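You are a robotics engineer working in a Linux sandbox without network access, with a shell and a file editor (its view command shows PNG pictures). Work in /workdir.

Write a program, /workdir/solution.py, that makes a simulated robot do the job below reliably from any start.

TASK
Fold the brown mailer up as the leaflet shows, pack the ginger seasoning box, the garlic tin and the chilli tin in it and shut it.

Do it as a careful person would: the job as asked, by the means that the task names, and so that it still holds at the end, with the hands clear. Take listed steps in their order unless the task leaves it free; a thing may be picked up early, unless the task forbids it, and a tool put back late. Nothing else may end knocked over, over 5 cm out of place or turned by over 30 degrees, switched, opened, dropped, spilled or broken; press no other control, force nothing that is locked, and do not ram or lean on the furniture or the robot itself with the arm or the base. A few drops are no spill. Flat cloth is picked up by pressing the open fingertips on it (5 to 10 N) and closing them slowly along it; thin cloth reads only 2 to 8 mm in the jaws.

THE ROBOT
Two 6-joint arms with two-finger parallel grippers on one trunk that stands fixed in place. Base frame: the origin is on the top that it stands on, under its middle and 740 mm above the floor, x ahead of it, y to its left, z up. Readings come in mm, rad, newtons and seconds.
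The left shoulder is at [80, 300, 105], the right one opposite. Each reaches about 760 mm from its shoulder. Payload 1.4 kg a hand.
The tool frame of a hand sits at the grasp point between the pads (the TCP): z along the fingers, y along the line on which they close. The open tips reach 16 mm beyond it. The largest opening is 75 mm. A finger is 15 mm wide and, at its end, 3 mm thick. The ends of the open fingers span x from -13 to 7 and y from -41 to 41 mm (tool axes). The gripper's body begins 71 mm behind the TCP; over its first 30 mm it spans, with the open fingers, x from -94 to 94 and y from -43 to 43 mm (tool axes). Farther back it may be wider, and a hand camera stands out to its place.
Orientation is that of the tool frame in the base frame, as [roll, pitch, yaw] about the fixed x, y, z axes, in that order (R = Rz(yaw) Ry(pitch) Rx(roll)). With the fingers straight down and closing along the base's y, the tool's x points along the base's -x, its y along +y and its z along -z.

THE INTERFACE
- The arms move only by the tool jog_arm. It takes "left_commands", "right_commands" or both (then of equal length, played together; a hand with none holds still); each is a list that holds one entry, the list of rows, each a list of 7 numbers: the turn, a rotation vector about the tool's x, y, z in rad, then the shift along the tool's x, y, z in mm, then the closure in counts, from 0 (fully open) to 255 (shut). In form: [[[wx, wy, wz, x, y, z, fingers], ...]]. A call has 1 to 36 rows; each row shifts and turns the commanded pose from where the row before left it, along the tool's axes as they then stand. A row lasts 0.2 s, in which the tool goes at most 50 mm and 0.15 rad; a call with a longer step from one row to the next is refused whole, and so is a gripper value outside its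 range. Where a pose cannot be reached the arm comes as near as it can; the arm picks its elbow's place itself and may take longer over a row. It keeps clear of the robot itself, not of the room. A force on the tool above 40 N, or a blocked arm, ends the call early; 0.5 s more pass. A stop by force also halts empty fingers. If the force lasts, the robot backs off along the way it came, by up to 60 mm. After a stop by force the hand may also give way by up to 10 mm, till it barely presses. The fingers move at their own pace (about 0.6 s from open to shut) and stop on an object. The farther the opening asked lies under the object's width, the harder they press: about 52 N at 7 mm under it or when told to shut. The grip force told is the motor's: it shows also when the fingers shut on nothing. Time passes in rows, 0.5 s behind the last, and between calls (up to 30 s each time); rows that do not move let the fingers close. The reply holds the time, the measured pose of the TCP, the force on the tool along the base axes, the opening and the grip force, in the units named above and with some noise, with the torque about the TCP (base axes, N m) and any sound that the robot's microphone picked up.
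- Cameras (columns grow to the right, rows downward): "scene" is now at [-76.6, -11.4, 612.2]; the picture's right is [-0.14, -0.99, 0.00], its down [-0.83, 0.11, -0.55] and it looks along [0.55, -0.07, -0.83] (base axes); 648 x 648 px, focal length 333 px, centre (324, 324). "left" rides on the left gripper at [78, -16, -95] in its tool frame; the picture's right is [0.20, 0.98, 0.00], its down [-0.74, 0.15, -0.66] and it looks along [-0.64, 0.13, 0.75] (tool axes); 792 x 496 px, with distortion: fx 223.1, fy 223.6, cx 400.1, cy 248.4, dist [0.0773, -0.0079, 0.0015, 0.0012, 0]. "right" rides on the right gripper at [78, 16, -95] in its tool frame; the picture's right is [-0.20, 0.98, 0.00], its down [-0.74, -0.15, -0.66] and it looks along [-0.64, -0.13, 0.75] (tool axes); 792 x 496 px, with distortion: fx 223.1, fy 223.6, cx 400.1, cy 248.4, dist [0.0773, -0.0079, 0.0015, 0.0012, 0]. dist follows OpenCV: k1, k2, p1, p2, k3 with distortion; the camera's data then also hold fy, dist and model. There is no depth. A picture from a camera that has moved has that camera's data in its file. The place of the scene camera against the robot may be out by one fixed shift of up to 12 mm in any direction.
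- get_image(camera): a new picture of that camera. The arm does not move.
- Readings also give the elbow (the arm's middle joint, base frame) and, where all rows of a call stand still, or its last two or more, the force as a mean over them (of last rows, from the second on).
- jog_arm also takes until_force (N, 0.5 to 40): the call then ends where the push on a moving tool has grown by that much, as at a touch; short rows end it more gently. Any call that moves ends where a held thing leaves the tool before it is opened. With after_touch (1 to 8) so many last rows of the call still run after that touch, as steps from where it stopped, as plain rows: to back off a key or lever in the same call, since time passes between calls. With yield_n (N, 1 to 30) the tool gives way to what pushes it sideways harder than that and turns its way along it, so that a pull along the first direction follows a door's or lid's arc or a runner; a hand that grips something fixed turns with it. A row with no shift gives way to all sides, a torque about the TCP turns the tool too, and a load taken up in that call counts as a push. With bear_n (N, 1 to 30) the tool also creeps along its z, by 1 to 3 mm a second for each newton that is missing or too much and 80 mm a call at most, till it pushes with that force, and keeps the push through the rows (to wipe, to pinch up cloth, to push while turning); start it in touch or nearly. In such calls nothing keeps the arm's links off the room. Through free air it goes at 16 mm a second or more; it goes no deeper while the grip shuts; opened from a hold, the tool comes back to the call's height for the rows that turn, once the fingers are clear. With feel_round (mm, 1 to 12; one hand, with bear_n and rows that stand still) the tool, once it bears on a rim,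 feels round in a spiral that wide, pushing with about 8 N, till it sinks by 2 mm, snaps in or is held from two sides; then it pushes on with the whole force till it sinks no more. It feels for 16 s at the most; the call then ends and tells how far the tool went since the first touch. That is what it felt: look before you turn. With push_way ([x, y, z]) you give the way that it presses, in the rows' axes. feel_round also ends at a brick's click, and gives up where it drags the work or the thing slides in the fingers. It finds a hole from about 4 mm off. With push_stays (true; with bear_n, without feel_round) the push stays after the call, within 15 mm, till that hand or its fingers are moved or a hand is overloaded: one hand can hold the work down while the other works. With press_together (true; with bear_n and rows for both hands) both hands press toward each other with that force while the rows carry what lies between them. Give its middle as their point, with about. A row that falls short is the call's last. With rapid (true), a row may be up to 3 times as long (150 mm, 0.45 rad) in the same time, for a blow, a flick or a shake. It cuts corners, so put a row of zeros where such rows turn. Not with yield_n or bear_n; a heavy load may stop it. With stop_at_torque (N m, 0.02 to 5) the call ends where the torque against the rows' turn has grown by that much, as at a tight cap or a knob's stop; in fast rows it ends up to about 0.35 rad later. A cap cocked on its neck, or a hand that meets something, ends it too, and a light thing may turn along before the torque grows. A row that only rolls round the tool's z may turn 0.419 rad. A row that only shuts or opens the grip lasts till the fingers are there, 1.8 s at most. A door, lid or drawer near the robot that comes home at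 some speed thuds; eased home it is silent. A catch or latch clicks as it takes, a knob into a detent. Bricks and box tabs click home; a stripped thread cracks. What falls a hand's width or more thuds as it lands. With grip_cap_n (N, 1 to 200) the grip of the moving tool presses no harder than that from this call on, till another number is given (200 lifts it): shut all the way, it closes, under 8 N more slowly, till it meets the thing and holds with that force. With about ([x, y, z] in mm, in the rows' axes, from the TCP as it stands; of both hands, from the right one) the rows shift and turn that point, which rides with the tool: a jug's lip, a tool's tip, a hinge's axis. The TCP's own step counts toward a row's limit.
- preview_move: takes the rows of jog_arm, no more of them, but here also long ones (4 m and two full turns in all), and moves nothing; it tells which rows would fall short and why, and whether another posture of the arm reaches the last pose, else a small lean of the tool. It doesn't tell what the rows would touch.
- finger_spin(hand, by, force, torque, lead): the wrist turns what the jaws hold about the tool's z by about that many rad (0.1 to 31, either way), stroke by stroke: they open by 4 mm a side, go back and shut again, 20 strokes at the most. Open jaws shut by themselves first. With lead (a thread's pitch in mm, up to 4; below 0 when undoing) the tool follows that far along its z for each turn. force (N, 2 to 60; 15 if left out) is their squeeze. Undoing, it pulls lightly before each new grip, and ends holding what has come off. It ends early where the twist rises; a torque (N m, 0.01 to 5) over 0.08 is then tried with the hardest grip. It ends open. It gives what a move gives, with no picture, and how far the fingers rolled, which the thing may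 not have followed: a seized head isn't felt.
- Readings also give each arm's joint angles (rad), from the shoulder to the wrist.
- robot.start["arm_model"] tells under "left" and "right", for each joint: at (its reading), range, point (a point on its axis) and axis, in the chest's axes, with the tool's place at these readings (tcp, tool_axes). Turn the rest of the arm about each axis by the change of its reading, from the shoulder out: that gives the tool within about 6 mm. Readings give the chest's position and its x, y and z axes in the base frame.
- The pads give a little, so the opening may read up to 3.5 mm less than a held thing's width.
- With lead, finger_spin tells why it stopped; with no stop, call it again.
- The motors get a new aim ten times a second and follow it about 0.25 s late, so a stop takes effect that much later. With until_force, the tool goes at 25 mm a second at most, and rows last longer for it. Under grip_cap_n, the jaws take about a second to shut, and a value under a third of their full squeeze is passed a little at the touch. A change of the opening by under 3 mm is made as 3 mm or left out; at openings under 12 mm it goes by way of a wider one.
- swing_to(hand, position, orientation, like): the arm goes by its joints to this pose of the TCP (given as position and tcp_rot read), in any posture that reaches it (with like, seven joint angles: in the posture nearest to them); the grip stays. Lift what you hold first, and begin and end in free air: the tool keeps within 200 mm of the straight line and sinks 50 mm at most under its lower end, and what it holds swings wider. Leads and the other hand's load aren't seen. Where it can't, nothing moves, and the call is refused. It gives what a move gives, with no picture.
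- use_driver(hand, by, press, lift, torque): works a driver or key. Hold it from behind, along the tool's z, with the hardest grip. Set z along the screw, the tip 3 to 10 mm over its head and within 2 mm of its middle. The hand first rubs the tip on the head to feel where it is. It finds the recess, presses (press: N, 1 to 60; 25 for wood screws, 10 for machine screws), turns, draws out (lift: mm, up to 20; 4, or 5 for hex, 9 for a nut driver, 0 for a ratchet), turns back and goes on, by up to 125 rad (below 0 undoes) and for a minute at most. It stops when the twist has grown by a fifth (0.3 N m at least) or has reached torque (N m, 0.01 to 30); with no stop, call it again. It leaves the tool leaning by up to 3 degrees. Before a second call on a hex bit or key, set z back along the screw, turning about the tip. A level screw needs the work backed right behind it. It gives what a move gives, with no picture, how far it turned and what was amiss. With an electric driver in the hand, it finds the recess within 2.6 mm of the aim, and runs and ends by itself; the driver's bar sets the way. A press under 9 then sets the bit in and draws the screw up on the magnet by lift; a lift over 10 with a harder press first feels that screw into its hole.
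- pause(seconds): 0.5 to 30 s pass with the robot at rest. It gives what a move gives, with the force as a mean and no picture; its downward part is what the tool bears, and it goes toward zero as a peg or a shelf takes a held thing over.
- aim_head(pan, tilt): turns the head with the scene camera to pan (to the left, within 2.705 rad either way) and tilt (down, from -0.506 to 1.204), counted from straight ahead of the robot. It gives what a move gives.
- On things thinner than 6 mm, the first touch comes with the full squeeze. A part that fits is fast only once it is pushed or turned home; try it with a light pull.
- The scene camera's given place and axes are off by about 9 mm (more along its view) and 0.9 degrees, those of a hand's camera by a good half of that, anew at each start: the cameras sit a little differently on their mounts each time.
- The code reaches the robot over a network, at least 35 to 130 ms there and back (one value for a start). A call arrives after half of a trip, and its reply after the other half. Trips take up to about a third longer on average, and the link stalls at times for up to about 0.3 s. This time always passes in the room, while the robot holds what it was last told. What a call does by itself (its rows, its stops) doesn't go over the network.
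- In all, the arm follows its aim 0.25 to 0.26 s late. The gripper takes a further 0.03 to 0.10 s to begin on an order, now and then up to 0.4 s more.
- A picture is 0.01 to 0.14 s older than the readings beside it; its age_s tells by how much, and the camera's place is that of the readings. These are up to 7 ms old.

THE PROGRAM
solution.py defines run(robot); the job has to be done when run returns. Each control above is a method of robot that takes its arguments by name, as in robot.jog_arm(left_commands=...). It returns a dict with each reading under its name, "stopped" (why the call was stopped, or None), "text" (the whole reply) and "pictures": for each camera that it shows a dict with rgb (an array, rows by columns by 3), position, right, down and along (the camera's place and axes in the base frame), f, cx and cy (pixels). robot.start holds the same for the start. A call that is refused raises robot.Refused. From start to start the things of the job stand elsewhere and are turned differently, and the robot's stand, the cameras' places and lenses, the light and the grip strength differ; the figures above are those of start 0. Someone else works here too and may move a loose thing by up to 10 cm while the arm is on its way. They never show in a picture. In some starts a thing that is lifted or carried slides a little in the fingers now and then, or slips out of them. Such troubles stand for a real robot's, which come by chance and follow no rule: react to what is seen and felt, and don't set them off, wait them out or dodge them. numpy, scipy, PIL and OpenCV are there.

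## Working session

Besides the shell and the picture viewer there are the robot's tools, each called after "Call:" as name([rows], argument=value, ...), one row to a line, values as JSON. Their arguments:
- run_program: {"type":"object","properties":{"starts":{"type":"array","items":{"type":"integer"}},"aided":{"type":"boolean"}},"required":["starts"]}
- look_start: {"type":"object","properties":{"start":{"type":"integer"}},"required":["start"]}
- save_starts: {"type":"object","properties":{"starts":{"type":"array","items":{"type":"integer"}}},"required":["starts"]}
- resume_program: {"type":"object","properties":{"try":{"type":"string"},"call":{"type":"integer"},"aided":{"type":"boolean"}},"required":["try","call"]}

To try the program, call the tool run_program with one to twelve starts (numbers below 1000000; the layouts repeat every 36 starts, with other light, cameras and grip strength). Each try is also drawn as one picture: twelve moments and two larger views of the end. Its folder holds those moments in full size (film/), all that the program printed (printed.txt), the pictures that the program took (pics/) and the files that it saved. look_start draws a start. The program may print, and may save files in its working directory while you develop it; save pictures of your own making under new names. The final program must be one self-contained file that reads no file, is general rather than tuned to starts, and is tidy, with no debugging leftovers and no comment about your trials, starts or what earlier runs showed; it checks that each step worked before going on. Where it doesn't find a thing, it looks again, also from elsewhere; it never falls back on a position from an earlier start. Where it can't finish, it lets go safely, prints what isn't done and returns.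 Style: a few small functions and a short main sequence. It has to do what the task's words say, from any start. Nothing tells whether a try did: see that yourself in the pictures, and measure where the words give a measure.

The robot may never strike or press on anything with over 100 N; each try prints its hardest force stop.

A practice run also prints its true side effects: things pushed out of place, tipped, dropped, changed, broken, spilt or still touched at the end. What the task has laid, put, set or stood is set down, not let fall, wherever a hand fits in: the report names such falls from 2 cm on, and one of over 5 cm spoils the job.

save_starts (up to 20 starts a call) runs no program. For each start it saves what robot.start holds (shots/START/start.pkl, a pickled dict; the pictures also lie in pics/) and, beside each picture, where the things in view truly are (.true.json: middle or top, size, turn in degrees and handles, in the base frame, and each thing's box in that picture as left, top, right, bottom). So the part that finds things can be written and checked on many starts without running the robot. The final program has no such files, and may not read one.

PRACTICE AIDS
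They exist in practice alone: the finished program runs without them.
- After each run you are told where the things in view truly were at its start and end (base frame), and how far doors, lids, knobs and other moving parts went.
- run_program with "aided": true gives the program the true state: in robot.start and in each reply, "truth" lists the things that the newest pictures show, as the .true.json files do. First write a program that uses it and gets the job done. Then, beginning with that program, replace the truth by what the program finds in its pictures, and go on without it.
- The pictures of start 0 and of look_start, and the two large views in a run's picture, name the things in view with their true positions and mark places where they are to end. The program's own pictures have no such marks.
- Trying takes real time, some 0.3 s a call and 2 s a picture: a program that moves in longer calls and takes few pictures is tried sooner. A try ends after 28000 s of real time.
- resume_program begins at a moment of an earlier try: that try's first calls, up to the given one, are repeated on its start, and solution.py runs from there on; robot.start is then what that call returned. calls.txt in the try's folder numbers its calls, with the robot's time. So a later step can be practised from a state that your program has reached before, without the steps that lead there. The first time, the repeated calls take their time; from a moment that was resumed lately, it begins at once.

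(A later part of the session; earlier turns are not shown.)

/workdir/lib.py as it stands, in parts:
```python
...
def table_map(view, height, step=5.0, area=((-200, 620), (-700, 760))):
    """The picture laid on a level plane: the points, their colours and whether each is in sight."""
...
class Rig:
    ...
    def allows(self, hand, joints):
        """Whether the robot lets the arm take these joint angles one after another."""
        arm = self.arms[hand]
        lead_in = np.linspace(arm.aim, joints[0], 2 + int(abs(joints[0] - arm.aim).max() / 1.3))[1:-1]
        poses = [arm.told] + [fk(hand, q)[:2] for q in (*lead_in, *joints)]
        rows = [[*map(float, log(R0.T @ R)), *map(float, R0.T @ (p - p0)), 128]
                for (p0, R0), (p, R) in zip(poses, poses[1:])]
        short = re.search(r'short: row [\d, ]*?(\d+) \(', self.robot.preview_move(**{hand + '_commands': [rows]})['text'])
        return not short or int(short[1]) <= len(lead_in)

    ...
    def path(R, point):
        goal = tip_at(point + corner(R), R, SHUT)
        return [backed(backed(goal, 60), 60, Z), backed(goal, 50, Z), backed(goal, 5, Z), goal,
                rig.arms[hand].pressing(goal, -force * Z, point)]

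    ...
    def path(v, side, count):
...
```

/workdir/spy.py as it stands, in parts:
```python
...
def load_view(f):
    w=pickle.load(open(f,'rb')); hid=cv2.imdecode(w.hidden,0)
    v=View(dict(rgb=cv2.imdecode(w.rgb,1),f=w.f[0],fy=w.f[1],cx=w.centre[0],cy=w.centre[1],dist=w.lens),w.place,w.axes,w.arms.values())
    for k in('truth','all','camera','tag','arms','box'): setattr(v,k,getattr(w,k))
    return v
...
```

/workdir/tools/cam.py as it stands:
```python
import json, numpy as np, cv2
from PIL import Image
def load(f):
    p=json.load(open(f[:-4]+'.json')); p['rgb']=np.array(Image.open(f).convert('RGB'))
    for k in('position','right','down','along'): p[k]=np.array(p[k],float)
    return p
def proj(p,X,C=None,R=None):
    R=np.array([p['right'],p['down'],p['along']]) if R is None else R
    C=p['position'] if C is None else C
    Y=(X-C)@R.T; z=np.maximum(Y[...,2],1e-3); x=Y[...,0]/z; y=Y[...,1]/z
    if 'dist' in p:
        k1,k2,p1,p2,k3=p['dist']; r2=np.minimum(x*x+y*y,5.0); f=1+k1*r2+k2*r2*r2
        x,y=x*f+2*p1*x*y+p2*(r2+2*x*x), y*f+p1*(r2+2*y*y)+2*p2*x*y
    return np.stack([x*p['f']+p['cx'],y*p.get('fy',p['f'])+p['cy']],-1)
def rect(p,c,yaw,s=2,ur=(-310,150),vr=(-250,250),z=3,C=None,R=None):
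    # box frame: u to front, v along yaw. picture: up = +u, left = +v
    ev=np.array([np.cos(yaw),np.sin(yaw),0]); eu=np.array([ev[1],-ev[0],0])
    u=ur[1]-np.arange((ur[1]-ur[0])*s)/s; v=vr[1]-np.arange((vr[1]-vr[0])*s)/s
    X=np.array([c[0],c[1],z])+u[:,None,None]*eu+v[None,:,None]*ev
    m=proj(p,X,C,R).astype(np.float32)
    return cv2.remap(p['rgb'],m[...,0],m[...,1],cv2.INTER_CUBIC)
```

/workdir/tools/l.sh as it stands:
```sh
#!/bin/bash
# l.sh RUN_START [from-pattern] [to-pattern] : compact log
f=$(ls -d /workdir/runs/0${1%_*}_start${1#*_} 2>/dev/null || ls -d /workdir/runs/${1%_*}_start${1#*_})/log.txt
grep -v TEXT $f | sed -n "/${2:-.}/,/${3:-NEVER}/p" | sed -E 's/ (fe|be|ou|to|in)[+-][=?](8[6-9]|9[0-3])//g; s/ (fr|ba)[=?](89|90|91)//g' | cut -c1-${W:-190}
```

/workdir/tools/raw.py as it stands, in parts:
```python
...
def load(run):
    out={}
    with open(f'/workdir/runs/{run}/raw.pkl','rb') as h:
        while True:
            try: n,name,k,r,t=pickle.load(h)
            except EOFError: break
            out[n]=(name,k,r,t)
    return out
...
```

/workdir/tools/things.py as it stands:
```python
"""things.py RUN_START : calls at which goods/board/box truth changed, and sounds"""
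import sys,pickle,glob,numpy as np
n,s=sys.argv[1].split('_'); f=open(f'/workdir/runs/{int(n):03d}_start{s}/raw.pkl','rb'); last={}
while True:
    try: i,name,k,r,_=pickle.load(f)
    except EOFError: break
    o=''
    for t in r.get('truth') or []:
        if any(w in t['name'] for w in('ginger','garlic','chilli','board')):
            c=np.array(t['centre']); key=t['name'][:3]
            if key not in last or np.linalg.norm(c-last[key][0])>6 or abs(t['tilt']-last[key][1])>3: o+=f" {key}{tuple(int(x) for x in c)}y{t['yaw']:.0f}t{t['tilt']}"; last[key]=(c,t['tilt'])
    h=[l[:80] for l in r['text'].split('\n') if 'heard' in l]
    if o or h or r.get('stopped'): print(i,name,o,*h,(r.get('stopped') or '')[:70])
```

```bash
cd /workdir && W=175 tools/l.sh 48_52 | head -40
```

```text
#3 ready L(310,301,288) e(-1,1,-1) F(0,-1,1) g75 R(310,-301,288) e(-1,0,-1) F(0,0,2) g75  | T(214,-196,2)27 
#74 t=74 CAL [ 215.2 -196.4   26.5] [ 0.5 -0.2  0.3 -3.6  2.2  1.6 -0.3  2.9 -0.   8.5 -1.2 -3.9 -0.  -0.4 -0.1] [ 0.2 -0.1 -0.7 -2.6  1.5 -1.5  0.3 -2.9  0.2  0.7 -3.7 -3.2 -
#74 t=74 MARK make_room | T(214,-196,2)27 
#75 FIND find_table_edge  336.0 gi(216,158,17)92 ga(126,155,17)92 ch(36,152,17)92 B(126,155,4)92
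#76 FIND find_goods garlic ('(127,156,8)', 45) gi(216,158,17)92 ga(126,155,17)92 ch(36,152,17)92 B(126,155,4)92
#80 FIND find_board  ('(119,172,8)', 0) gi(216,158,17)92 ga(126,155,17)92 ch(36,152,17)92 B(126,155,4)92
#83 drag_board L(120,172,78) e(1,0,0) F(1,1,1) g75  | T(214,-196,2)27 
#84 drag_board L(118,171,12) e(-1,-1,-1) F(0,0,0) g75  | T(214,-196,2)27 
#85 drag_board L(120,174,4) e(-6,0,4) F(1,-2,24) g75  | T(214,-196,2)27 
#86 drag_board L(266,243,6) e(-24,-9,8) F(-2,-6,20) g74  | T(214,-196,2)27 
#87 drag_board L(278,254,7) e(-30,-8,8) F(-6,-5,12) g74  | T(214,-196,2)27 
#88 drag_board L(283,256,6) e(-31,-5,8) F(-6,-2,9) g75  | T(214,-196,2)27 
#89 drag_board L(284,253,77) e(1,-4,-1) F(0,1,-2) g75  | T(214,-196,2)27 
#93 FIND find_board  ('(304,237,8)', 174) gi(364,226,17)85 ga(276,225,33)-173t90 ch(185,242,17)85 B(275,234,4)85
#96 drag_board L(302,234,78) e(-1,-3,0) F(-2,0,-1) g75  | T(214,-196,2)27 
#97 drag_board L(304,234,12) e(0,-2,-1) F(0,0,1) g75  | T(214,-196,2)27 
#98 drag_board L(305,235,12) e(1,-2,-1) F(-2,1,0) g75  | T(214,-196,2)27 
#99 drag_board L(305,236,12) e(1,-1,-1) F(-2,0,0) g75  | T(214,-196,2)27 
#100 drag_board L(307,238,4) e(-3,2,7) F(3,-1,16) g75  | T(214,-196,2)27 
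#101 drag_board L(304,241,6) e(12,-11,7) F(2,-7,20) g74  | T(214,-196,2)27 
#102 drag_board L(296,253,5) e(23,-11,6) F(4,-8,23) g74  | T(214,-196,2)27 
#103 drag_board L(294,253,5) e(33,-11,7) F(6,-6,20) g74  | T(214,-196,2)27 
#104 drag_board L(294,252,79) e(-1,-1,1) F(0,0,-2) g75  | T(214,-196,2)27 
#108 FIND find_board  ('(314,248,8)', 176) gi(358,238,17)85 ga(270,236,33)-172t90 ch(179,252,17)85 B(269,246,4)86
#111 drag_board L(313,247,79) e(-1,0,1) F(-2,0,-1) g75  | T(214,-196,2)27 
#112 drag_board L(315,248,14) e(1,1,1) F(0,0,1) g75  | T(214,-196,2)27 
#113 drag_board L(315,249,4) e(-6,2,6) F(1,-2,24) g75  | T(214,-196,2)27 
#114 drag_board L(310,250,3) e(17,-2,5) F(4,-4,22) g75  | T(214,-196,2)27 
#115 drag_board L(308,250,4) e(40,-5,5) F(7,-4,20) g75  | T(214,-196,2)27 
#116 drag_board L(293,253,3) e(48,-5,4) F(8,-1,19) g75  | T(214,-196,2)27 
#117 drag_board L(294,255,77) e(1,1,-1) F(0,0,-2) g75  | T(214,-196,2)27 
#121 FIND find_board  ('(314,251,8)', 176) gi(345,243,17)86 ga(260,240,33)14t90 ch(165,255,17)86 B(255,250,4)86
#124 drag_board L(315,251,75) e(1,1,-3) F(-3,0,-2) g75  | T(214,-196,2)27 
#125 drag_board L(309,253,14) e(-5,3,1) F(0,0,8) g75  | T(214,-196,2)27 
#126 drag_board L(309,252,14) e(-5,1,1) F(-1,1,7) g75  | T(214,-196,2)27 
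#127 drag_board L(310,251,14) e(-4,1,1) F(-2,1,9) g75  | T(214,-196,2)27 
#128 drag_board L(310,251,14) e(-4,1,1) F(-2,1,9) g75  | T(214,-196,2)27 
#129 drag_board L(305,252,5) e(-15,1,8) F(-2,4,28) g75  | T(214,-196,2)27 
#130 drag_board L(304,251,3) e(11,-1,5) F(3,0,22) g75  | T(214,-196,2)27 
#131 drag_board L(300,252,3) e(27,-2,5) F(5,3,22) g75  | T(214,-196,2)27 
```

```bash
cd /workdir && python3 tools/v.py -k 0.55 -n 3 48_53:73,86,90 48_52:80,93,108
```

```text
(no output)
```

View /workdir/out/a.png

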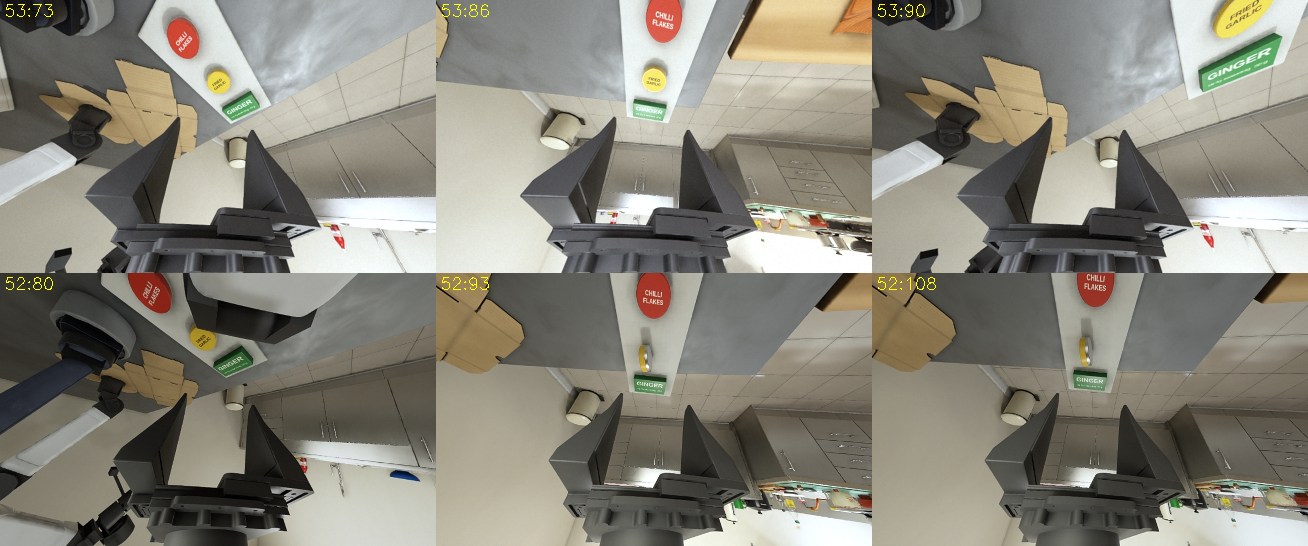

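```bash
cd /workdir && for s in 56 57 69 42 59 60 36 43 39; do echo == $s; python3 tools/things.py 48_$s | grep -v "click, click" | cut -c1-150 | awk 'NR==1 || /stopped|heard/ || 1' | awk '{printf "%s | ", $0} END{print ""}' | sed 's/jog_arm *//g; s/preview_move//; s/, /,/g; s/t0//g' | cut -c1-900; done
```

```text
== 56
1   gin(297,403,17)y33 gar(248,478,17)y33 chi(199,553,17)y33 whi(248,478,4)y33  | 288 stopped in row 10 (left hand): the held thing left the tool; the comma | 355 gin(299,405,46)y33  | 357 gin(278,173,47)y0t1  | 358 gin(283,-1,87)y0t1  | 359 gin(282,1,63)y0t2  | 360 gin(280,4,12)y0t1  | 382 gar(250,480,46)y33t1  | 384 gar(280,173,47)y-99t2  | 385 gar(284,-54,89)y-100t2  | 386 gar(283,-52,66)y-100t1  | 387 gar(281,-49,12)y-100t1  | 409 chi(198,557,46)y33t1  | 411 chi(277,175,51)y-118t2  | 412 chi(281,52,94)y-119t2  | 413 chi(280,54,70)y-118t1  | 415 chi(283,54,14)y-118t2  | 425 gin(277,-7,13)y-1t1 gar(277,-57,12)y-100t1 chi(281,46,13)y-119t1  | 443 gin(283,-11,12)y-4 chi(290,42,12)y-122  | 459 gin(276,10,12)y-1 gar(275,-40,12)y-101 chi(280,63,12)y-119  | 465 gar(281,-37,14)y-98t1 stopped in row 21 (right hand): the held thing left the tool; the comm | 
== 57
1   gin(291,302,17)y28 gar(249,382,17)y28 chi(207,462,17)y28 whi(249,382,4)y28  | 75 stopped in row 1 (left hand): the force on the tool passed its limit a | 156 stopped in row 10 (left hand): the held thing left the tool; the comma | 357 gin(292,302,45)y28t1  | 359 gin(286,172,47)y2  | 360 gin(287,-1,87)y2t1  | 361 gin(287,0,64)y2t1  | 362 gin(285,2,12)y2t1  | 385 gar(250,383,46)y28t1  | 387 gar(287,174,47)y-86t1  | 388 gar(289,-53,89)y-87t2  | 389 gar(289,-52,67)y-87t2  | 391 gar(287,-49,12)y-86t1  | 415 chi(208,464,45)y28  | 417 chi(286,174,47)y-111t2  | 418 chi(286,53,89)y-111t2  | 419 chi(287,53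,67)y-111t2  | 421 chi(286,53,12)y-111t1  | 431 gin(274,-8,12)y1t1 gar(273,-58,12)y-88t1 chi(275,45,12)y-112t1  | 449 chi(282,42,13)y-115 stopped in row 22 (left hand): the held thing left the tool; the comma | 452 gin(279,-12,13)y-2t1  | 458 gin(273,-8,12)y0 chi(276,45,12)y-113  | 466 gin(27
== 69
1   gin(228,547,17)y103 gar(140,526,17)y103 chi(52,506,17)y103 whi(140,526,4)y103  | 302 stopped in row 10 (left hand): the held thing left the tool; the comma | 369 gin(230,549,45)y103  | 371 gin(287,175,47)y1  | 372 gin(289,-1,91)y0t1  | 373 gin(288,2,67)y1t1  | 374 gin(289,2,13)y1t1  | 396 gar(141,529,46)y103t1  | 398 gar(288,176,49)y-57t1  | 399 gar(294,-51,92)y-58t1  | 400 gar(293,-49,69)y-58t1  | 401 gar(291,-47,19)y-56t22  | 423 chi(50,508,45)y102t1  | 425 chi(287,176,50)y-81t1  | 426 chi(288,54,91)y-82t1  | 427 chi(289,54,69)y-81t1  | 428 chi(289,54,15)y-81t1  | 438 gin(278,-8,12)y0 gar(279,-56,20)y-57t21 chi(279,45,12)y-82  | 456 gin(283,-12,12)y-4t1 chi(287,41,13)y-85t1  | 458 gar(280,-61,12)y-63t1  | 471 gin(276,10,12)y0 gar(277,-40,12)y-60 chi(277,63,12)y-82  | 477 gin(282,14,12)y3 gar(286,-35,12)y-56  | 
== 42
1   gin(379,46,17)y93 gar(289,41,17)y93 chi(199,35,17)y93 whi(289,41,4)y93  | 18 gar(320,64,17)y96  | 82 gar(320,65,19)y96t7  | 83 gin(401,237,16)y94 gar(344,255,16)y97 chi(222,225,17)y94 whi(312,232,4)y94  | 84 gin(403,251,17)y93 gar(345,269,16)y97 chi(223,240,17)y93 whi(313,246,4)y93  | 85 gar(346,275,16)y96 chi(223,247,17)y93  | 86 whi(313,253,4)y93  | 382 stopped in row 2 (right hand): the held thing left the tool; the comma | 420 gin(409,259,36)y91t2  | 423 gin(286,173,40)y180t1  | 424 gin(287,-6,81)y179t1  | 425 gin(286,-3,58)y180t1  | 429 gin(285,2,12)y-180t1  | 451 gar(349,273,46)y102t1  | 454 gar(284,169,49)y16t1  | 455 gar(282,-59,89)y16t1  | 456 gar(282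,-56,66)y16t1  | 458 gar(285,-57,13)y17t1  | 481 chi(225,247,45)y93t1  | 483 chi(282,169,48)y-18t1  | 484 chi(284,47,91)y-18t1  | 485 chi(284,47,67)y-18t1  | 486 chi(285,48,13)y-18t1  | 496 gin(281,-7,12)y179 gar(278,-63,12)y15 
== 59
1   gin(222,558,17)y84 gar(133,567,17)y84 chi(43,577,17)y84  | 44 whi(133,567,4)y84  | 189 stopped in row 6 (right hand): the arm was blocked (forearm on somethi | 192 stopped in row 2 (right hand): the arm was blocked (forearm on somethi | 195 stopped in row 4 (right hand): the arm was blocked (forearm on somethi | 205 stopped in row 3 (right hand): the arm was blocked (forearm on somethi | 208 stopped in row 5 (right hand): the arm was blocked (forearm on somethi | 213 stopped in row 5 (right hand): the arm was blocked (forearm on somethi | 216 stopped in row 6 (right hand): the arm was blocked (forearm on somethi | 219 stopped in row 7 (right hand): the arm was blocked (forearm on somethi | 
== 60
1   gin(240,275,17)y172 gar(227,186,17)y172 chi(214,97,17)y172 whi(227,186,4)y172  | 79 gin(319,399,17)y172 gar(307,309,17)y172 chi(295,220,17)y173 whi(308,309,4)y173  | 80 gin(329,418,16)y173 gar(318,329,17)y173 chi(306,239,17)y173 whi(318,329,4)y173  | 
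== 36
1   gin(303,116,17)y104 gar(216,94,17)y104 chi(128,72,17)y104  | 15 whi(216,94,4)y104  | 81 gin(389,279,17)y103 gar(301,260,17)y103 chi(213,240,17)y103 whi(301,260,4)y103  | 82 gin(392,289,17)y103 gar(304,269,17)y102 chi(216,250,17)y102 whi(305,269,4)y102  | 
== 43
1   gin(335,596,17)y103 gar(248,576,17)y103 chi(160,555,17)y103 whi(248,576,4)y103  | 95 stopped in row 1 (left hand): the force on the tool passed its limit a | 
== 39
1   gin(1,601,17)y-100 gar(89,585,17)y-100 chi(178,569,17)y-100  | 44 whi(89,585,4)y-100  | 310 stopped in row 10 (left hand): the held thing left the tool; the comma | 
```

```bash
cd /workdir && W=200 tools/l.sh 48_63 'MARK pack' | sed 's/ ch([^|]*|/ |/' | cut -c1-170 | head -40
```

```text
#402 t=708 MARK pack | T(290,-3,2)182 li?-11 to+=82 in+=98 to-=82 in-=98 wi-=-9
#406 FIND find_goods ginger ('(386,268,8)', 75) gi(390,263,17)74 ga(303,287,17)75 ch(216,311,17)75 B(303,288,4)75
#409 pick L(386,261,86) e(1,-3,0) F(0,1,0) g75  | T(290,-3,2)182 li?-11 to+=82 in+=98 to-=82 in-=98 wi-=-9
#410 FIND find_goods ginger ('(390,262,8)', 74) gi(390,263,17)74 ga(303,287,17)75 ch(216,311,17)75 B(303,288,4)75
#413 pick L(389,257,86) e(0,-1,0) F(-3,1,-1) g75  | T(290,-3,2)182 li=-11 to+=82 in+=98 to-=82 in-=98 wi-=-9
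#414 pick L(389,259,37) e(0,0,-1) F(0,0,1) g75  | T(273,-27,21)184 t20 li?-11 to+=82 in+=98 to-=82 in-=98 wi-=-8
#415 pick L(389,258,15) e(0,0,-1) F(-2,0,0) g75  | T(275,-26,26)184 t26 li?-11 to+=82 in+=98 to-=82 in-=98 wi-=-8
#416 pick L(390,258,14) e(1,0,-2) F(-2,1,1) g47  | T(276,-26,26)184 t26 li?-11 to+=82 in+=98 to-=82 in-=98 wi-=-8
#417 pick L(391,257,43) e(2,-1,-1) F(1,0,-1) g47  | T(273,-26,19)183 t18 li?-11 to+=82 in+=98 to-=82 in-=98 wi-=-8
#417 t=723 RESULT pick True gi(393,263,45)75 ga(303,287,17)75 | T(273,-26,19)183 t18 li?-11 to+=82 in+=98 to-=82 in-=98 wi-=-8
#421 put L(280,172,44) e(-1,0,-1) F(-1,2,0) g47  | T(268,-26,2)183 li?-11 to+=82 in+=98 to-=82 in-=98 wi-=-8
#422 put L(286,-4,87) e(0,-1,-2) F(-1,1,-1) g47  | T(262,-107,2)170 li=-10 to+=82 in+?98 to-=82 in-=98 wi-=-8
#423 put L(284,0,71) e(-2,3,5) F(-3,4,21) g47  | T(262,-107,2)170 li=-10 to+=82 in+?98 wi-=-8
#424 put L(285,0,68) e(-1,3,3) F(-4,4,24) g47  | T(263,-107,2)170 li=-10 to+=82 in+?98 wi-=-8
#425 put L(285,0,67) e(-1,3,1) F(-4,4,25) g47  | T(263,-107,2)170 li=-10 to+=82 in+?98 wi-=-8
#426 put L(286,0,65) e(0,3,0) F(-6,4,24) g47  | T(263,-107,2)170 li=-10 to+=82 in+?98 wi-=-8
#429 put L(288,-1,60) e(2,2,49) F(-1,2,1) g49 STOP stopped in row 4 (left hand): the force on the tool passed i | T(263,-111,2)170 li=-10 to+=82 in+?98 wi-=-9
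#430 put L(289,0,60) e(0,0,0) F(0,-1,2) g55  | T(263,-111,2)170 li=-10 to+=82 in+?98 wi-=-9
#431 put L(288,-5,96) e(2,-2,0) F(-1,2,0) g55  | T(263,-111,2)170 li=-10 to+=82 in+?98 wi-=-9
#431 t=739 RESULT put True gi(284,8,24)3t90 ga(303,287,17)75 | T(263,-111,2)170 li=-10 to+=82 in+?98 wi-=-9
#436 t=742 LOOK s25 0.18 d(16,83,-2) to+:88/82 in+:92/98 | T(263,-111,2)170 li=-10 to+=82 in+=98 wi-=-9
#437 t=742 LOOK s120 0.92 d(0,0,0) in+:91/98 | T(263,-111,2)170 li=-10 to+=82 in+=98 wi-=-9
#441 FIND find_goods garlic ('(302,290,8)', 180) gi(284,8,24)3t90 ga(303,287,17)75 ch(216,311,17)75 B(303,288,4)75
#444 pick L(299,289,84) e(1,-1,-1) F(0,1,1) g75  | T(263,-111,2)170 li=-10 to+=82 in+=98 wi-=-9
#445 FIND find_goods garlic ('(301,288,8)', 180) gi(284,8,24)3t90 ga(303,287,17)75 ch(216,311,17)75 B(303,288,4)75
#448 pick L(298,288,85) e(1,0,0) F(2,0,1) g75  | T(263,-111,2)170 li=-10 to+=82 in+=98 wi-=-9
#449 pick L(293,289,36) e(-4,0,-1) F(0,0,0) g75  | T(263,-111,2)170 li=-10 to+=82 in+=98 wi-=-9
#450 pick L(298,288,37) e(1,0,0) F(0,0,-1) g75  | T(263,-111,2)170 li=-10 to+=82 in+=98 wi-=-9
#451 pick L(301,288,16) e(4,0,1) F(0,-1,2) g75  | T(263,-111,2)170 li=-10 to+=82 in+=98 wi-=-9
#452 pick L(297,288,13) e(0,0,-2) F(2,1,1) g75  | T(263,-111,2)170 li=-10 to+=82 in+=98 wi-=-9
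#453 pick L(298,288,14) e(1,0,-1) F(-1,0,1) g49  | T(263,-111,2)170 li=-10 to+=82 in+=98 wi-=-9
#454 pick L(298,290,42) e(1,1,0) F(0,0,-2) g49  | T(263,-111,2)170 li=-10 to+=82 in+=98 wi-=-9
#454 t=758 RESULT pick True gi(284,8,24)3t90 ga(303,287,45)75 | T(263,-111,2)170 li=-10 to+=82 in+=98 wi-=-9
#456 put L(294,64,45) e(-1,0,1) F(-2,1,-1) g49  | T(263,-111,2)170 li=-10 to+=82 in+=98 wi-=-9
#456 t=763 FAILED the left arm cannot reach [ 255. -155.  103.] | T(263,-111,2)170 li=-10 to+=82 in+=98 wi-=-9
#456 t=763 MARK failed | T(263,-111,2)170 li=-10 to+=82 in+=98 wi-=-9
```

```bash
cd /workdir && W=160 tools/l.sh 48_59 'MARK lay_out' '^#196' | grep -v "^#[0-9]* lever"; echo; W=160 tools/l.sh 48_60 'MARK lay_out' | grep -v "^#[0-9]* lever" | head -22
```

```text
#51 t=50 MARK lay_out | T(229,201,2)347 
#64 t=73 LOOK s25 0.96 d(1,-3,0) fr:20/19 | T(227,201,2)347 fr=19
#75 t=88 LOOK s25 0.95 d(1,-3,0) fr:33/32 | T(224,202,2)347 fr=32
#88 t=106 LOOK s25 0.91 d(1,-4,0) fr:53/52 | T(218,200,2)348 fr=52
#91 carry L(291,150,81) e(0,-1,0) F(-2,2,-1) g58  | T(218,200,2)348 fr=52
#92 carry L(292,150,12) e(1,-1,1) F(0,0,1) g58  | T(218,200,2)348 fr=52
#93 carry L(266,158,12) e(-1,2,1) F(1,1,2) g2  | T(215,203,2)348
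#95 carry L(217,41,13) e(0,-4,1) F(1,-2,4) g2  | T(237,-14,2)137
#96 carry L(196,59,113) e(-2,-2,3) F(-1,1,-1) g61  | T(245,-22,2)136 fr=53
#98 t=132 LOOK s25 0.96 d(3,-5,1) fr:53/53 | T(245,-22,2)136 fr=53
#101 carry L(211,47,81) e(0,-3,0) F(0,3,0) g58  | T(245,-22,2)136 fr=53
#102 carry L(210,48,10) e(-1,-1,-1) F(-1,0,1) g58  | T(245,-22,2)136 fr=53
#103 carry L(225,36,12) e(-3,3,2) F(-2,3,6) g2  | T(244,-19,2)137
#104 carry L(184,13,12) e(2,-2,1) F(0,2,7) g2  | T(241,-12,2)179
#105 carry L(156,16,112) e(-1,1,2) F(0,0,-1) g61  | T(251,-11,2)179 fr=53
#107 t=151 LOOK s25 0.89 d(3,-4,0) fr:53/53 | T(251,-11,2)179 fr=53
#110 lay_out L(313,297,287) e(2,-3,-2) F(1,-1,0) g75 R(312,-301,289) e(0,-1,0) F(0,0,0) g75  | T(251,-11,2)179 fr?53
#155 t=212 CAL [252.2 -12.  179.3] [ 0.   0.8 -1.  -4.1  2.4 -0.5  0.1  3.9  0.4  0.9  1.  -3.5  0.  -0.2 -0.1] [ 0.1  0.7  0.6  4.   0.2 -0.6 -0.1 -3.9 -0.9  0
#155 t=212 MARK raise_walls | T(251,-11,2)179 fr?53
#171 t=238 LOOK s25 0.93 d(1,-1,0) in-:15/14 | T(252,-14,2)179 fr=52 in-=14
#186 t=263 LOOK s25 0.91 d(1,0,1) in+:22/20 | T(251,-16,2)179 fr?52 in+=20 in-=14
#191 fold_back R(246,-177,115) e(52,-102,8) F(-1,0,-1) g0 STOP stopped in row 6 (right hand): the arm was blocked (forearm  | T(251,-16,2)179 fr=52 in+=20 in-=1
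#194 fold_back R(245,-176,111) e(20,-130,101) F(0,0,-2) g0 STOP stopped in row 2 (right hand): the arm was blocked (forearm  | T(251,-16,2)179 fr=52 in+=20 in-=
#197 fold_back R(245,-171,103) e(40,-89,130) F(1,0,0) g0 STOP stopped in row 4 (right hand): the arm was blocked (forearm  | T(251,-16,2)179 fr=52 in+=20 in-=14
#199 fold_back L(400,156,78) e(1,0,1) F(-2,0,0) g70  | T(251,-16,2)179 fr=52 in+=20 in-=14
#200 fold_back L(395,57,17) e(-4,0,0) F(3,1,-1) g70  | T(250,-22,2)177 fr?52 in+=20 in-?14
#201 fold_back L(264,70,79) e(-4,0,-1) F(2,0,0) g22  | T(113,-64,25)181 t24 fr?52 to+=-2 in+?20 in-?14 wi-=12
#202 fold_back L(272,69,85) e(0,-1,1) F(0,-1,-1) g1  | T(120,-70,2)178 fr?52 to+=-2 in+?20 in-=11 wi-=11
#203 fold_back L(257,71,77) e(0,0,0) F(0,0,-1) g1  | T(120,-70,2)178 fr?52 to+=-2 in+?20 in-=11 wi-=11
#204 fold_back L(259,76,69) e(-1,1,0) F(-1,0,1) g1  | T(120,-70,2)178 fr?52 to+=-2 in+?20 in-=11 wi-=11
#207 fold_back R(244,-166,96) e(18,-121,88) F(0,-1,-2) g0 STOP stopped in row 3 (right hand): the arm was blocked (forearm  | T(120,-70,2)178 fr?52 to+=-2 in+?2
#210 fold_back R(244,-159,89) e(19,-114,81) F(0,0,-1) g0 STOP stopped in row 5 (right hand): the arm was blocked (forearm  | T(120,-70,2)178 fr?52 to+=-2 in+?20
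#212 fold_back R(227,-43,10) e(0,-2,-1) F(1,-1,2) g0  | T(120,-70,2)178 fr?52 to+?-2 in+?20 in-=11 wi-=11
#215 fold_back R(223,-40,78) e(31,36,-50) F(-1,0,0) g0 STOP stopped in row 5 (right hand): the arm was blocked (forearm  | T(120,-70,2)178 fr=26 to+?-2 in+?20 i
#218 fold_back R(221,-47,74) e(29,29,-54) F(1,1,0) g0 STOP stopped in row 6 (right hand): the arm was blocked (forearm  | T(120,-70,2)178 fr=26 to+?-2 in+?20 in
#221 fold_back R(217,-56,69) e(26,20,-58) F(1,2,-2) g0 STOP stopped in row 7 (right hand): the arm was blocked (forearm  | T(120,-70,2)178 fr=26 to+?-2 in+?20 i
#221 t=320 FAILED the right hand is caught | T(120,-70,2)178 fr=26 to+?-2 in+?20 in-=11 wi-=11
#221 t=320 MARK failed | T(120,-70,2)178 fr=26 to+?-2 in+?20 in-=11 wi-=11

#88 t=99 MARK lay_out | T(273,-168,2)335 
#101 t=122 LOOK s25 0.98 d(4,1,0) fr:19/20 | T(270,-168,2)335 fr=20
#112 t=142 LOOK s25 0.97 d(3,1,-1) fr:31/29 | T(269,-168,2)335 fr=29
#123 t=160 LOOK s25 0.98 d(4,1,0) fr:56/54 | T(264,-168,2)335 fr=54
#126 carry R(326,-225,81) e(0,3,0) F(1,0,0) g56  | T(264,-168,2)335 fr=54
#127 carry R(325,-225,10) e(0,2,-1) F(-1,0,2) g56  | T(264,-168,2)335 fr=54
#128 carry R(304,-216,10) e(0,2,-1) F(2,0,0) g2  | T(263,-168,2)335
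#129 carry R(310,-162,11) e(-3,1,0) F(0,-1,2) g2  | T(268,-115,2)335 t1 fr=88
#130 carry R(335,-172,109) e(0,2,-1) F(-1,-1,-1) g61  | T(262,-111,2)335 fr=55
#132 t=172 LOOK s25 0.98 d(2,1,0) fr:56/55 | T(262,-111,2)335 fr=55
#135 carry R(320,-168,80) e(-1,2,-1) F(3,2,0) g56  | T(262,-111,2)335 fr=55
#136 carry R(320,-168,11) e(-1,2,0) F(0,-1,1) g56  | T(262,-111,2)335 fr=55
#137 carry R(301,-159,12) e(1,1,1) F(4,0,5) g2  | T(261,-111,2)335
#138 carry R(309,-138,12) e(-2,2,1) F(0,-2,3) g2  | T(268,-90,2)335
#139 carry R(333,-149,109) e(-1,1,-1) F(-2,-1,-1) g61  | T(260,-85,2)335 fr=55
#141 t=185 LOOK s25 0.98 d(2,1,-1) fr:56/55 | T(260,-85,2)335 fr=55
#144 carry R(318,-143,80) e(-1,2,-1) F(3,2,0) g56  | T(260,-85,2)335 fr=55
#145 carry R(319,-141,9) e(0,3,-1) F(1,0,2) g56  | T(260,-85,2)335 fr=55
#146 carry R(318,-143,9) e(-1,1,-2) F(1,1,0) g56  | T(260,-85,2)335 fr=55
#147 carry R(297,-135,10) e(-2,0,0) F(3,0,1) g2  | T(256,-86,2)334 t1
#148 carry R(308,-130,12) e(-2,-1,0) F(-1,0,1) g2  | T(266,-80,3)335 t1 fr=88
#149 carry R(334,-140,108) e(1,1,-2) F(0,0,-1) g58  | T(259,-76,2)335 fr=55
```

```bash
cd /workdir && W=150 tools/l.sh 48_43 'MARK lay_out' | grep -E "LOOK|STOP|carry|MARK|FAIL" | head -30; W=150 tools/l.sh 48_43 'MARK raise_walls' | head -14;  echo; W=150 tools/l.sh 48_36 'MARK raise_walls' | head -30
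```

```text
#50 t=52 MARK lay_out | T(241,238,2)10 
#64 t=77 LOOK s25 0.99 d(2,-1,0) fr:20/20 | T(239,238,2)11 fr=20
#76 t=94 LOOK s25 0.99 d(2,-1,0) fr:33/33 | T(238,239,2)11 fr=33
#89 t=115 LOOK s25 0.99 d(2,-1,1) fr:35/35 | T(240,239,2)11 fr=35
#97 lever L(307,298,0) e(-19,6,8) F(2,-2,6) g28 STOP stopped in row 1 (left hand): the force on the tool passed i | T(250,243,2)11 fr=81
#102 t=132 LOOK s25 0.96 d(2,-1,0) fr:64/64 | T(241,242,2)11 fr=64
#105 carry L(321,224,81) e(0,-1,0) F(-3,2,-1) g47  | T(241,242,2)11 fr=64
#106 carry L(321,225,10) e(0,0,-1) F(-1,0,1) g47  | T(241,242,2)11 fr=64
#107 carry L(303,223,10) e(0,0,0) F(2,-1,0) g2  | T(241,245,2)10
#109 carry L(304,40,11) e(-1,-2,0) F(0,0,0) g2  | T(329,-14,2)142
#110 carry L(286,55,110) e(0,-2,0) F(1,-1,-2) g58  | T(331,-16,2)142 fr=64
#112 t=155 LOOK s25 0.95 d(3,-3,0) fr:64/64 | T(331,-16,2)142 fr=64
#115 carry L(292,47,81) e(-2,-3,0) F(-1,2,0) g48  | T(331,-16,2)142 fr=64
#116 carry L(291,48,9) e(-3,-2,-1) F(-1,0,1) g48  | T(331,-16,2)142 fr=64
#117 carry L(293,48,10) e(-1,-2,-1) F(-2,1,0) g48  | T(331,-16,2)142 fr=64
#118 carry L(311,38,11) e(1,0,1) F(-2,2,0) g2  | T(336,-17,2)141
#119 carry L(277,13,12) e(1,-2,0) F(0,-1,2) g2  | T(334,-12,2)179
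#120 carry L(251,17,111) e(0,2,0) F(-2,3,-1) g60  | T(335,-12,2)179 fr=64
#122 t=176 LOOK s25 0.86 d(4,-3,0) fr:63/64 | T(335,-12,2)179 fr=64
#170 t=236 MARK raise_walls | T(360,6,2)168 fr=64
#184 t=258 LOOK s25 0.65 d(-36,-13,7) in-:2/-1 | T(337,-2,2)161 fr=63
#186 t=258 LOOK s120 0.62 d(-36,-14,7) in-:0/-1 | T(337,-2,2)161 fr=63
#199 t=282 LOOK s25 0.67 d(-32,-14,7) in-:5/0 | T(331,-28,2)161 fr=63
#201 t=282 LOOK s120 0.66 d(-33,-14,7) in-:5/0 | T(331,-28,2)161 fr=63
#216 t=307 LOOK s25 0.68 d(-30,-14,6) wi+:6/0 in-:8/0 | T(325,-55,2)162 fr=62
#218 t=307 LOOK s120 0.68 d(-30,-14,6) wi+:6/0 in-:8/0 | T(325,-55,2)162 fr=62
#218 t=307 FAILED the inner- will not fold | T(325,-55,2)162 fr=62
#218 t=307 MARK failed | T(325,-55,2)162 fr=62
#170 t=236 MARK raise_walls | T(360,6,2)168 fr=64
#173 lever L(337,195,71) e(-1,-2,-1) F(-3,0,-1) g74  | T(360,6,2)168 fr=64
#174 lever L(338,195,8) e(0,-2,2) F(0,0,1) g74  | T(360,6,2)168 fr=63
#175 lever L(338,196,5) e(1,0,0) F(0,0,2) g74  | T(360,6,2)168 fr=63
#176 lever L(337,200,-4) e(-7,-6,6) F(0,1,21) g74  | T(360,6,2)168 fr=63 fe-=-2
#177 lever L(334,195,-3) e(-10,-11,7) F(-2,-3,22) g0  | T(338,15,2)160 fr=63 to-=2
#178 lever L(332,186,-2) e(-10,24,7) F(0,6,16) g0  | T(337,12,2)160 fr=63 to-=2
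#179 lever L(334,170,4) e(-1,4,-2) F(1,0,0) g12  | T(337,-2,2)161 fr=63
#180 lever L(342,196,79) e(4,-1,-4) F(1,-1,-2) g75  | T(337,-2,2)161 fr=63
#184 t=258 LOOK s25 0.65 d(-36,-13,7) in-:2/-1 | T(337,-2,2)161 fr=63
#186 t=258 LOOK s120 0.62 d(-36,-14,7) in-:0/-1 | T(337,-2,2)161 fr=63
#189 lever L(345,183,71) e(0,0,-1) F(-2,1,-1) g73  | T(337,-2,2)161 fr=63
#190 lever L(344,184,6) e(0,1,0) F(1,0,2) g73  | T(337,-2,2)161 fr=63
#191 lever L(344,188,-3) e(-9,-4,7) F(-1,-5,25) g73  | T(337,-2,2)161 fr=63

#198 t=265 MARK raise_walls | T(336,-81,2)179 fr=60
#201 lever L(337,122,71) e(-3,-1,0) F(-2,2,0) g75  | T(336,-81,2)179 fr=60
#202 lever L(338,122,7) e(-2,-1,1) F(0,0,1) g75  | T(336,-81,2)179 fr=60
#203 lever L(339,123,5) e(-1,0,-1) F(-2,0,0) g75  | T(336,-81,2)179 fr=60
#204 lever L(342,128,-5) e(-4,-6,7) F(-2,2,20) g75  | T(336,-81,2)179 fr=60
#205 lever L(341,124,-5) e(-5,-10,6) F(3,-1,20) g55  | T(336,-78,2)179 fr=60
#206 lever L(341,117,11) e(-11,21,17) F(0,2,18) g55  | T(335,-78,2)178 fr=60 in-=28
#207 lever L(344,120,20) e(4,3,-1) F(2,-2,0) g66  | T(336,-82,2)179 fr=60 in-=7
#208 lever L(343,126,80) e(2,2,-3) F(0,1,-1) g72  | T(336,-82,2)179 fr=60 in-=7
#212 t=289 LOOK s25 0.91 d(-1,0,0) in-:4/7 | T(336,-82,2)179 fr?60 in-=7
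#215 lever L(340,122,70) e(0,1,-1) F(-2,1,-1) g73  | T(336,-82,2)179 fr=60 in-=7
#216 lever L(339,122,5) e(-2,1,-1) F(0,1,0) g73  | T(336,-82,2)179 fr=60 in-=7
#217 lever L(341,121,4) e(1,0,-2) F(-3,1,0) g73  | T(336,-82,2)179 fr=60 in-=7
#218 lever L(342,121,5) e(2,-1,-1) F(-2,1,0) g73  | T(336,-82,2)179 fr=60 in-=7
#219 lever L(342,121,5) e(2,0,-1) F(1,0,0) g73  | T(336,-82,2)179 fr=60 in-=7
#220 lever L(341,127,-4) e(-4,-5,8) F(1,0,15) g73  | T(336,-82,2)179 fr=60 to-=-2 in-=6
#221 lever L(341,125,-4) e(-5,-7,8) F(0,3,16) g48  | T(336,-80,2)179 fr=60 to-=-2 in-=5
#222 lever L(341,116,14) e(-11,25,22) F(2,4,16) g47  | T(333,-81,2)177 fr=60 in-=31
#223 lever L(342,113,21) e(2,1,2) F(1,0,0) g60  | T(335,-87,2)178 fr=59 to-=-2 in-=8
#224 lever L(340,125,85) e(0,2,2) F(1,0,-1) g75  | T(335,-87,2)178 fr=59 to-=-2 in-=8
#228 t=314 LOOK s25 0.93 d(-1,0,0) in-:5/8 | T(335,-87,2)178 fr?59 to-=-2 in-=8
#231 lever L(343,115,71) e(0,-1,-1) F(-3,1,0) g74  | T(335,-87,2)178 fr=59 to-=-2 in-=8
#232 lever L(341,117,5) e(-1,1,0) F(-2,0,1) g74  | T(335,-87,2)178 fr=59 to-=-2 in-=8
#233 lever L(343,121,-5) e(-4,-6,7) F(2,0,19) g74  | T(335,-87,2)178 fr=59 to-=-2 in-=8
#234 lever L(343,116,-5) e(-5,-10,7) F(-2,0,16) g57  | T(335,-85,2)178 fr=59 to-=-2 in-=7
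#235 lever L(343,109,11) e(-11,19,16) F(0,3,15) g57  | T(335,-85,2)178 fr=59 in-=33
#236 lever L(345,113,22) e(3,2,1) F(1,-1,-1) g69  | T(335,-86,2)178 fr=59 in-=10
#237 lever L(344,118,83) e(1,1,0) F(0,-1,-1) g75  | T(335,-86,2)178 fr=59 in-=10
#241 t=336 LOOK s25 0.92 d(-1,0,0) in-:8/10 | T(335,-86,2)178 fr?59 in-=10
#241 t=336 FAILED the inner- will not fold | T(335,-86,2)178 fr?59 in-=10
```

```bash
cd /workdir && cat tools/raw.py; python3 - <<'E'
import pickle
def rows(run):
    f=open(f'/workdir/runs/{run}/raw.pkl','rb')
    while True:
        try: yield pickle.load(f)
        except EOFError: return
for i,name,k,r,_ in rows('048_start59'):
    if i in(187,188,189,213): print(i,name,r['text'][:260].replace('\n',' ') if name=='preview_move' else (r['stopped'],r['right_position'],r['right_elbow'],r['right_joint angles']))
n=0
for i,name,k,r,_ in rows('048_start60'):
    if 123<i<127 and name=='preview_move': print(i,len(list(k.values())[0][0]),r['text'][:300])
E
```

```text
import pickle,sys
sys.path.insert(0,'/workdir')
import lib
import numpy as np
np.set_printoptions(precision=2,suppress=True,linewidth=200)
def load(run):
    out={}
    with open(f'/workdir/runs/{run}/raw.pkl','rb') as h:
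        while True:
            try: n,name,k,r,t=pickle.load(h)
            except EOFError: break
            out[n]=(name,k,r,t)
    return out
if __name__=='__main__':
    d=load(sys.argv[1])
    for n in map(int,sys.argv[2:]):
        name,k,r,t=d[n]; print(n,name,{a:(len(b[0]) if 'commands' in a else b) for a,b in k.items()})
        print('  ',' | '.join(l for l in r['text'].split('\n') if not l.startswith(('clock','left_','right_','chest','head pan'))))
        for h in('left','right'):
            if h+'_commands' in k and h+'_position' in r: print('  ',h,r[h+'_position'],'told',t[h][0][0],'q',np.degrees(lib.ik(h,np.array(r[h+'_position']),lib.Rotation.from_euler('xyz',r[h+'_tcp_rot']).as_matrix())[0]).round(1),'aim',np.degrees(t[h][1]).round(1),'F',r[h+'_wrist_force'],r[h+'_wrist_torque'])
187 preview_move every row is in reach
188 preview_move every row is in reach
189 jog_arm ('stopped in row 6 (right hand): the arm was blocked (forearm on something outside); the commanded pose is now the measured one', [234.1, -164.0, 141.1], [-20.0, -378.9, 334.0], [0.777, -0.524, 0.0, 2.192, 0.946, 1.703, -0.065])
213 jog_arm ('stopped in row 5 (right hand): the arm was blocked (forearm on something outside); the commanded pose is now the measured one', [201.8, -29.1, 107.6], [23.9, -391.9, 341.0], [1.201, -0.464, 0.0, 2.47, 0.265, 1.857, 0.311])
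124 11 every row is in reach
125 1 every row is in reach
```

View /workdir/runs/048_start59/film.png

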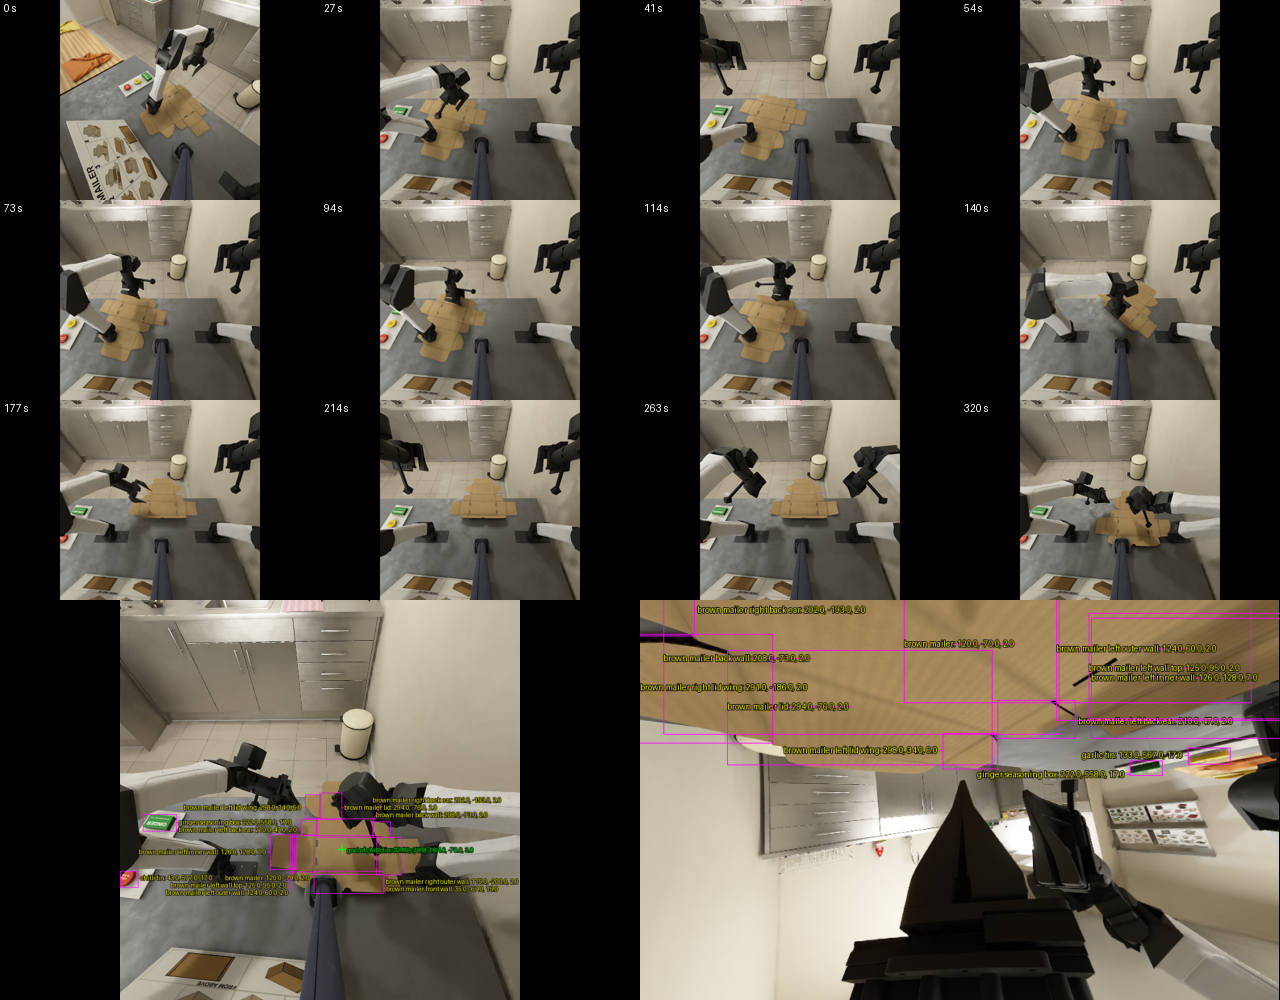

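```bash
cd /workdir && cat > /tmp/w.py <<'E'
import sys,pickle,glob,re; sys.path.insert(0,'/workdir')
from lib import *
from PIL import Image
ims=[]
for run in sorted(glob.glob('/workdir/runs/048_start*'))+['/workdir/runs/046_start50','/workdir/runs/046_start68']:
    S=int(run.split('start')[1]); import spy
    v=spy.load_view(sorted(glob.glob(run+'/v/*.pkl'))[0])
    P,C,seen=table_map(v,0,4.0,((-200,500),(-700,-250)))
    im=np.ascontiguousarray(np.uint8(C)[::-1,::-1])
    for y in(-400,-450,-500,-550): c=int((-250-y)/4); cv2.line(im,(c,0),(c,8),(255,0,0),1); cv2.line(im,(c,120),(c,128),(255,0,0),1)
    im=cv2.resize(im,None,fx=1.6,fy=1.6); cv2.putText(im,f'{S%36}',(2,30),0,.6,(255,255,0),2); ims.append(im)
    f=open(run+'/raw.pkl','rb'); E=[]
    while True:
        try: i,name,k,r,_=pickle.load(f)
        except EOFError: break
        if 'right_elbow' in r: E.append((r['right_elbow'][1],r['right_elbow'][0],i))
    print(S,S%36,sorted(E)[:1],end='; ')
Image.fromarray(np.vstack([np.hstack(ims[i:i+7]) for i in(0,7)])).save('/workdir/out/a.png')
E
python3 /tmp/w.py
```

```text
36 0 [(-366.8, -17.9, 137)]; 39 3 [(-436.1, 35.0, 263)]; 42 6 [(-451.9, -13.0, 298)]; 43 7 [(-303.8, 40.9, 163)]; 52 16 [(-323.9, 39.1, 49)]; 53 17 [(-479.0, 32.1, 307)]; 56 20 [(-428.0, 48.8, 242)]; 57 21 [(-441.1, 36.0, 244)]; 59 23 [(-392.1, 25.0, 214)]; 60 24 [(-315.1, 42.1, 57)]; 63 27 [(-479.1, 11.0, 307)]; 69 33 [(-432.9, 36.0, 255)]; 50 14 [(-317.1, 37.0, 61)]; 68 32 [(-480.0, -6.8, 278)]; 
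```

View /workdir/out/a.png

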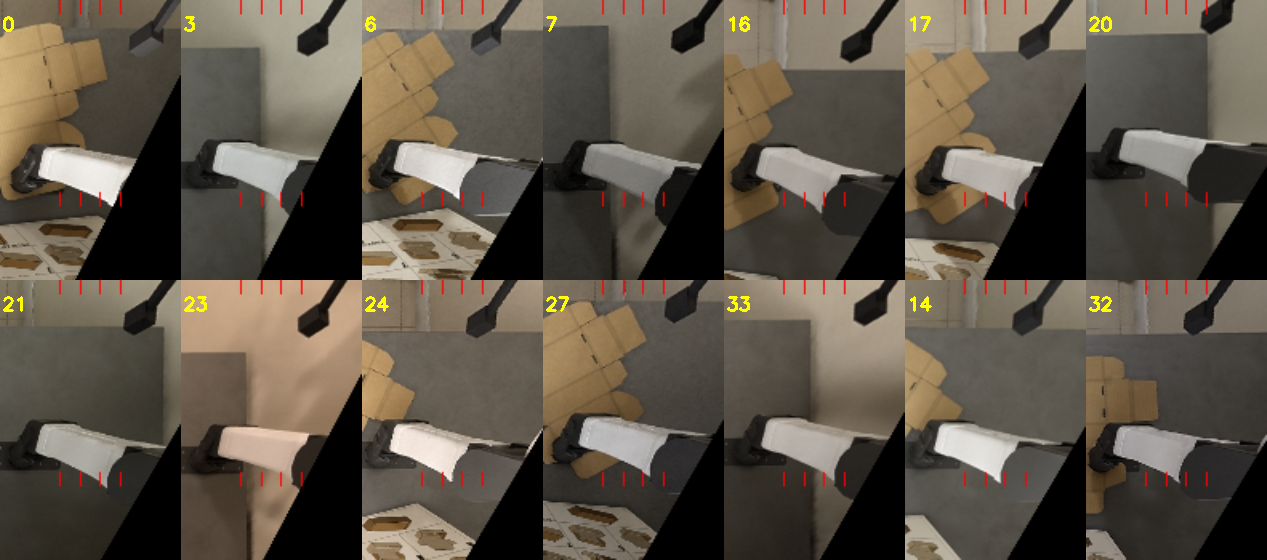

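```bash
cd /workdir && cat > /tmp/w.py <<'E'
import sys,pickle,glob,re; sys.path.insert(0,'/workdir')
from lib import *
from PIL import Image
ims=[]
for S in (39,43,56,57,59,69,36):
    run=f'/workdir/runs/048_start{S}'; import spy
    v=spy.load_view(sorted(glob.glob(run+'/v/*.pkl'))[0])
    P,C,seen=table_map(v,-740,4.0,((900,1800),(-950,-250)))
    im=np.ascontiguousarray(np.uint8(C)[::-1,::-1])
    for y in(-400,-500,-600,-700,-800): c=int((-250-y)/4); cv2.line(im,(c,0),(c,8),(255,0,0),1); cv2.line(im,(c,170),(c,178),(255,0,0),1)
    cv2.putText(im,f'{S%36}',(2,30),0,.6,(255,255,0),2); ims.append(im)
Image.fromarray(np.hstack(ims)).save('/workdir/out/a.png')
E
python3 /tmp/w.py; cat tools/top.py | head -20
```

```text
import sys; sys.path.insert(0,'tools')
from cam import *
import pickle
from PIL import ImageDraw
ims=[]
for s in range(36):
    p=pickle.load(open(f'shots/{s}/start.pkl','rb'))['pictures']['scene']
    k=4; x=520-np.arange(180)*k; y=760-np.arange(330)*k
    Xw=np.stack(np.broadcast_arrays(x[:,None],y[None,:],0*x[:,None]),-1).astype(float)
    m=proj(p,Xw).astype(np.float32); im=Image.fromarray(cv2.remap(p['rgb'],m[...,0],m[...,1],cv2.INTER_LINEAR)); d=ImageDraw.Draw(im)
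    for xx in (0,400): d.line([(0,(520-xx)/k),(330,(520-xx)/k)],fill=(0,255,255))
    for yy in (0,): d.line([((760-yy)/k,0),((760-yy)/k,180)],fill=(0,255,255))
    d.text((2,2),str(s),fill=(255,0,0),font_size=18); ims.append(np.array(im))
Image.fromarray(np.vstack([np.hstack(ims[i:i+6]) for i in range(0,36,6)])).save('out/a.png')
```

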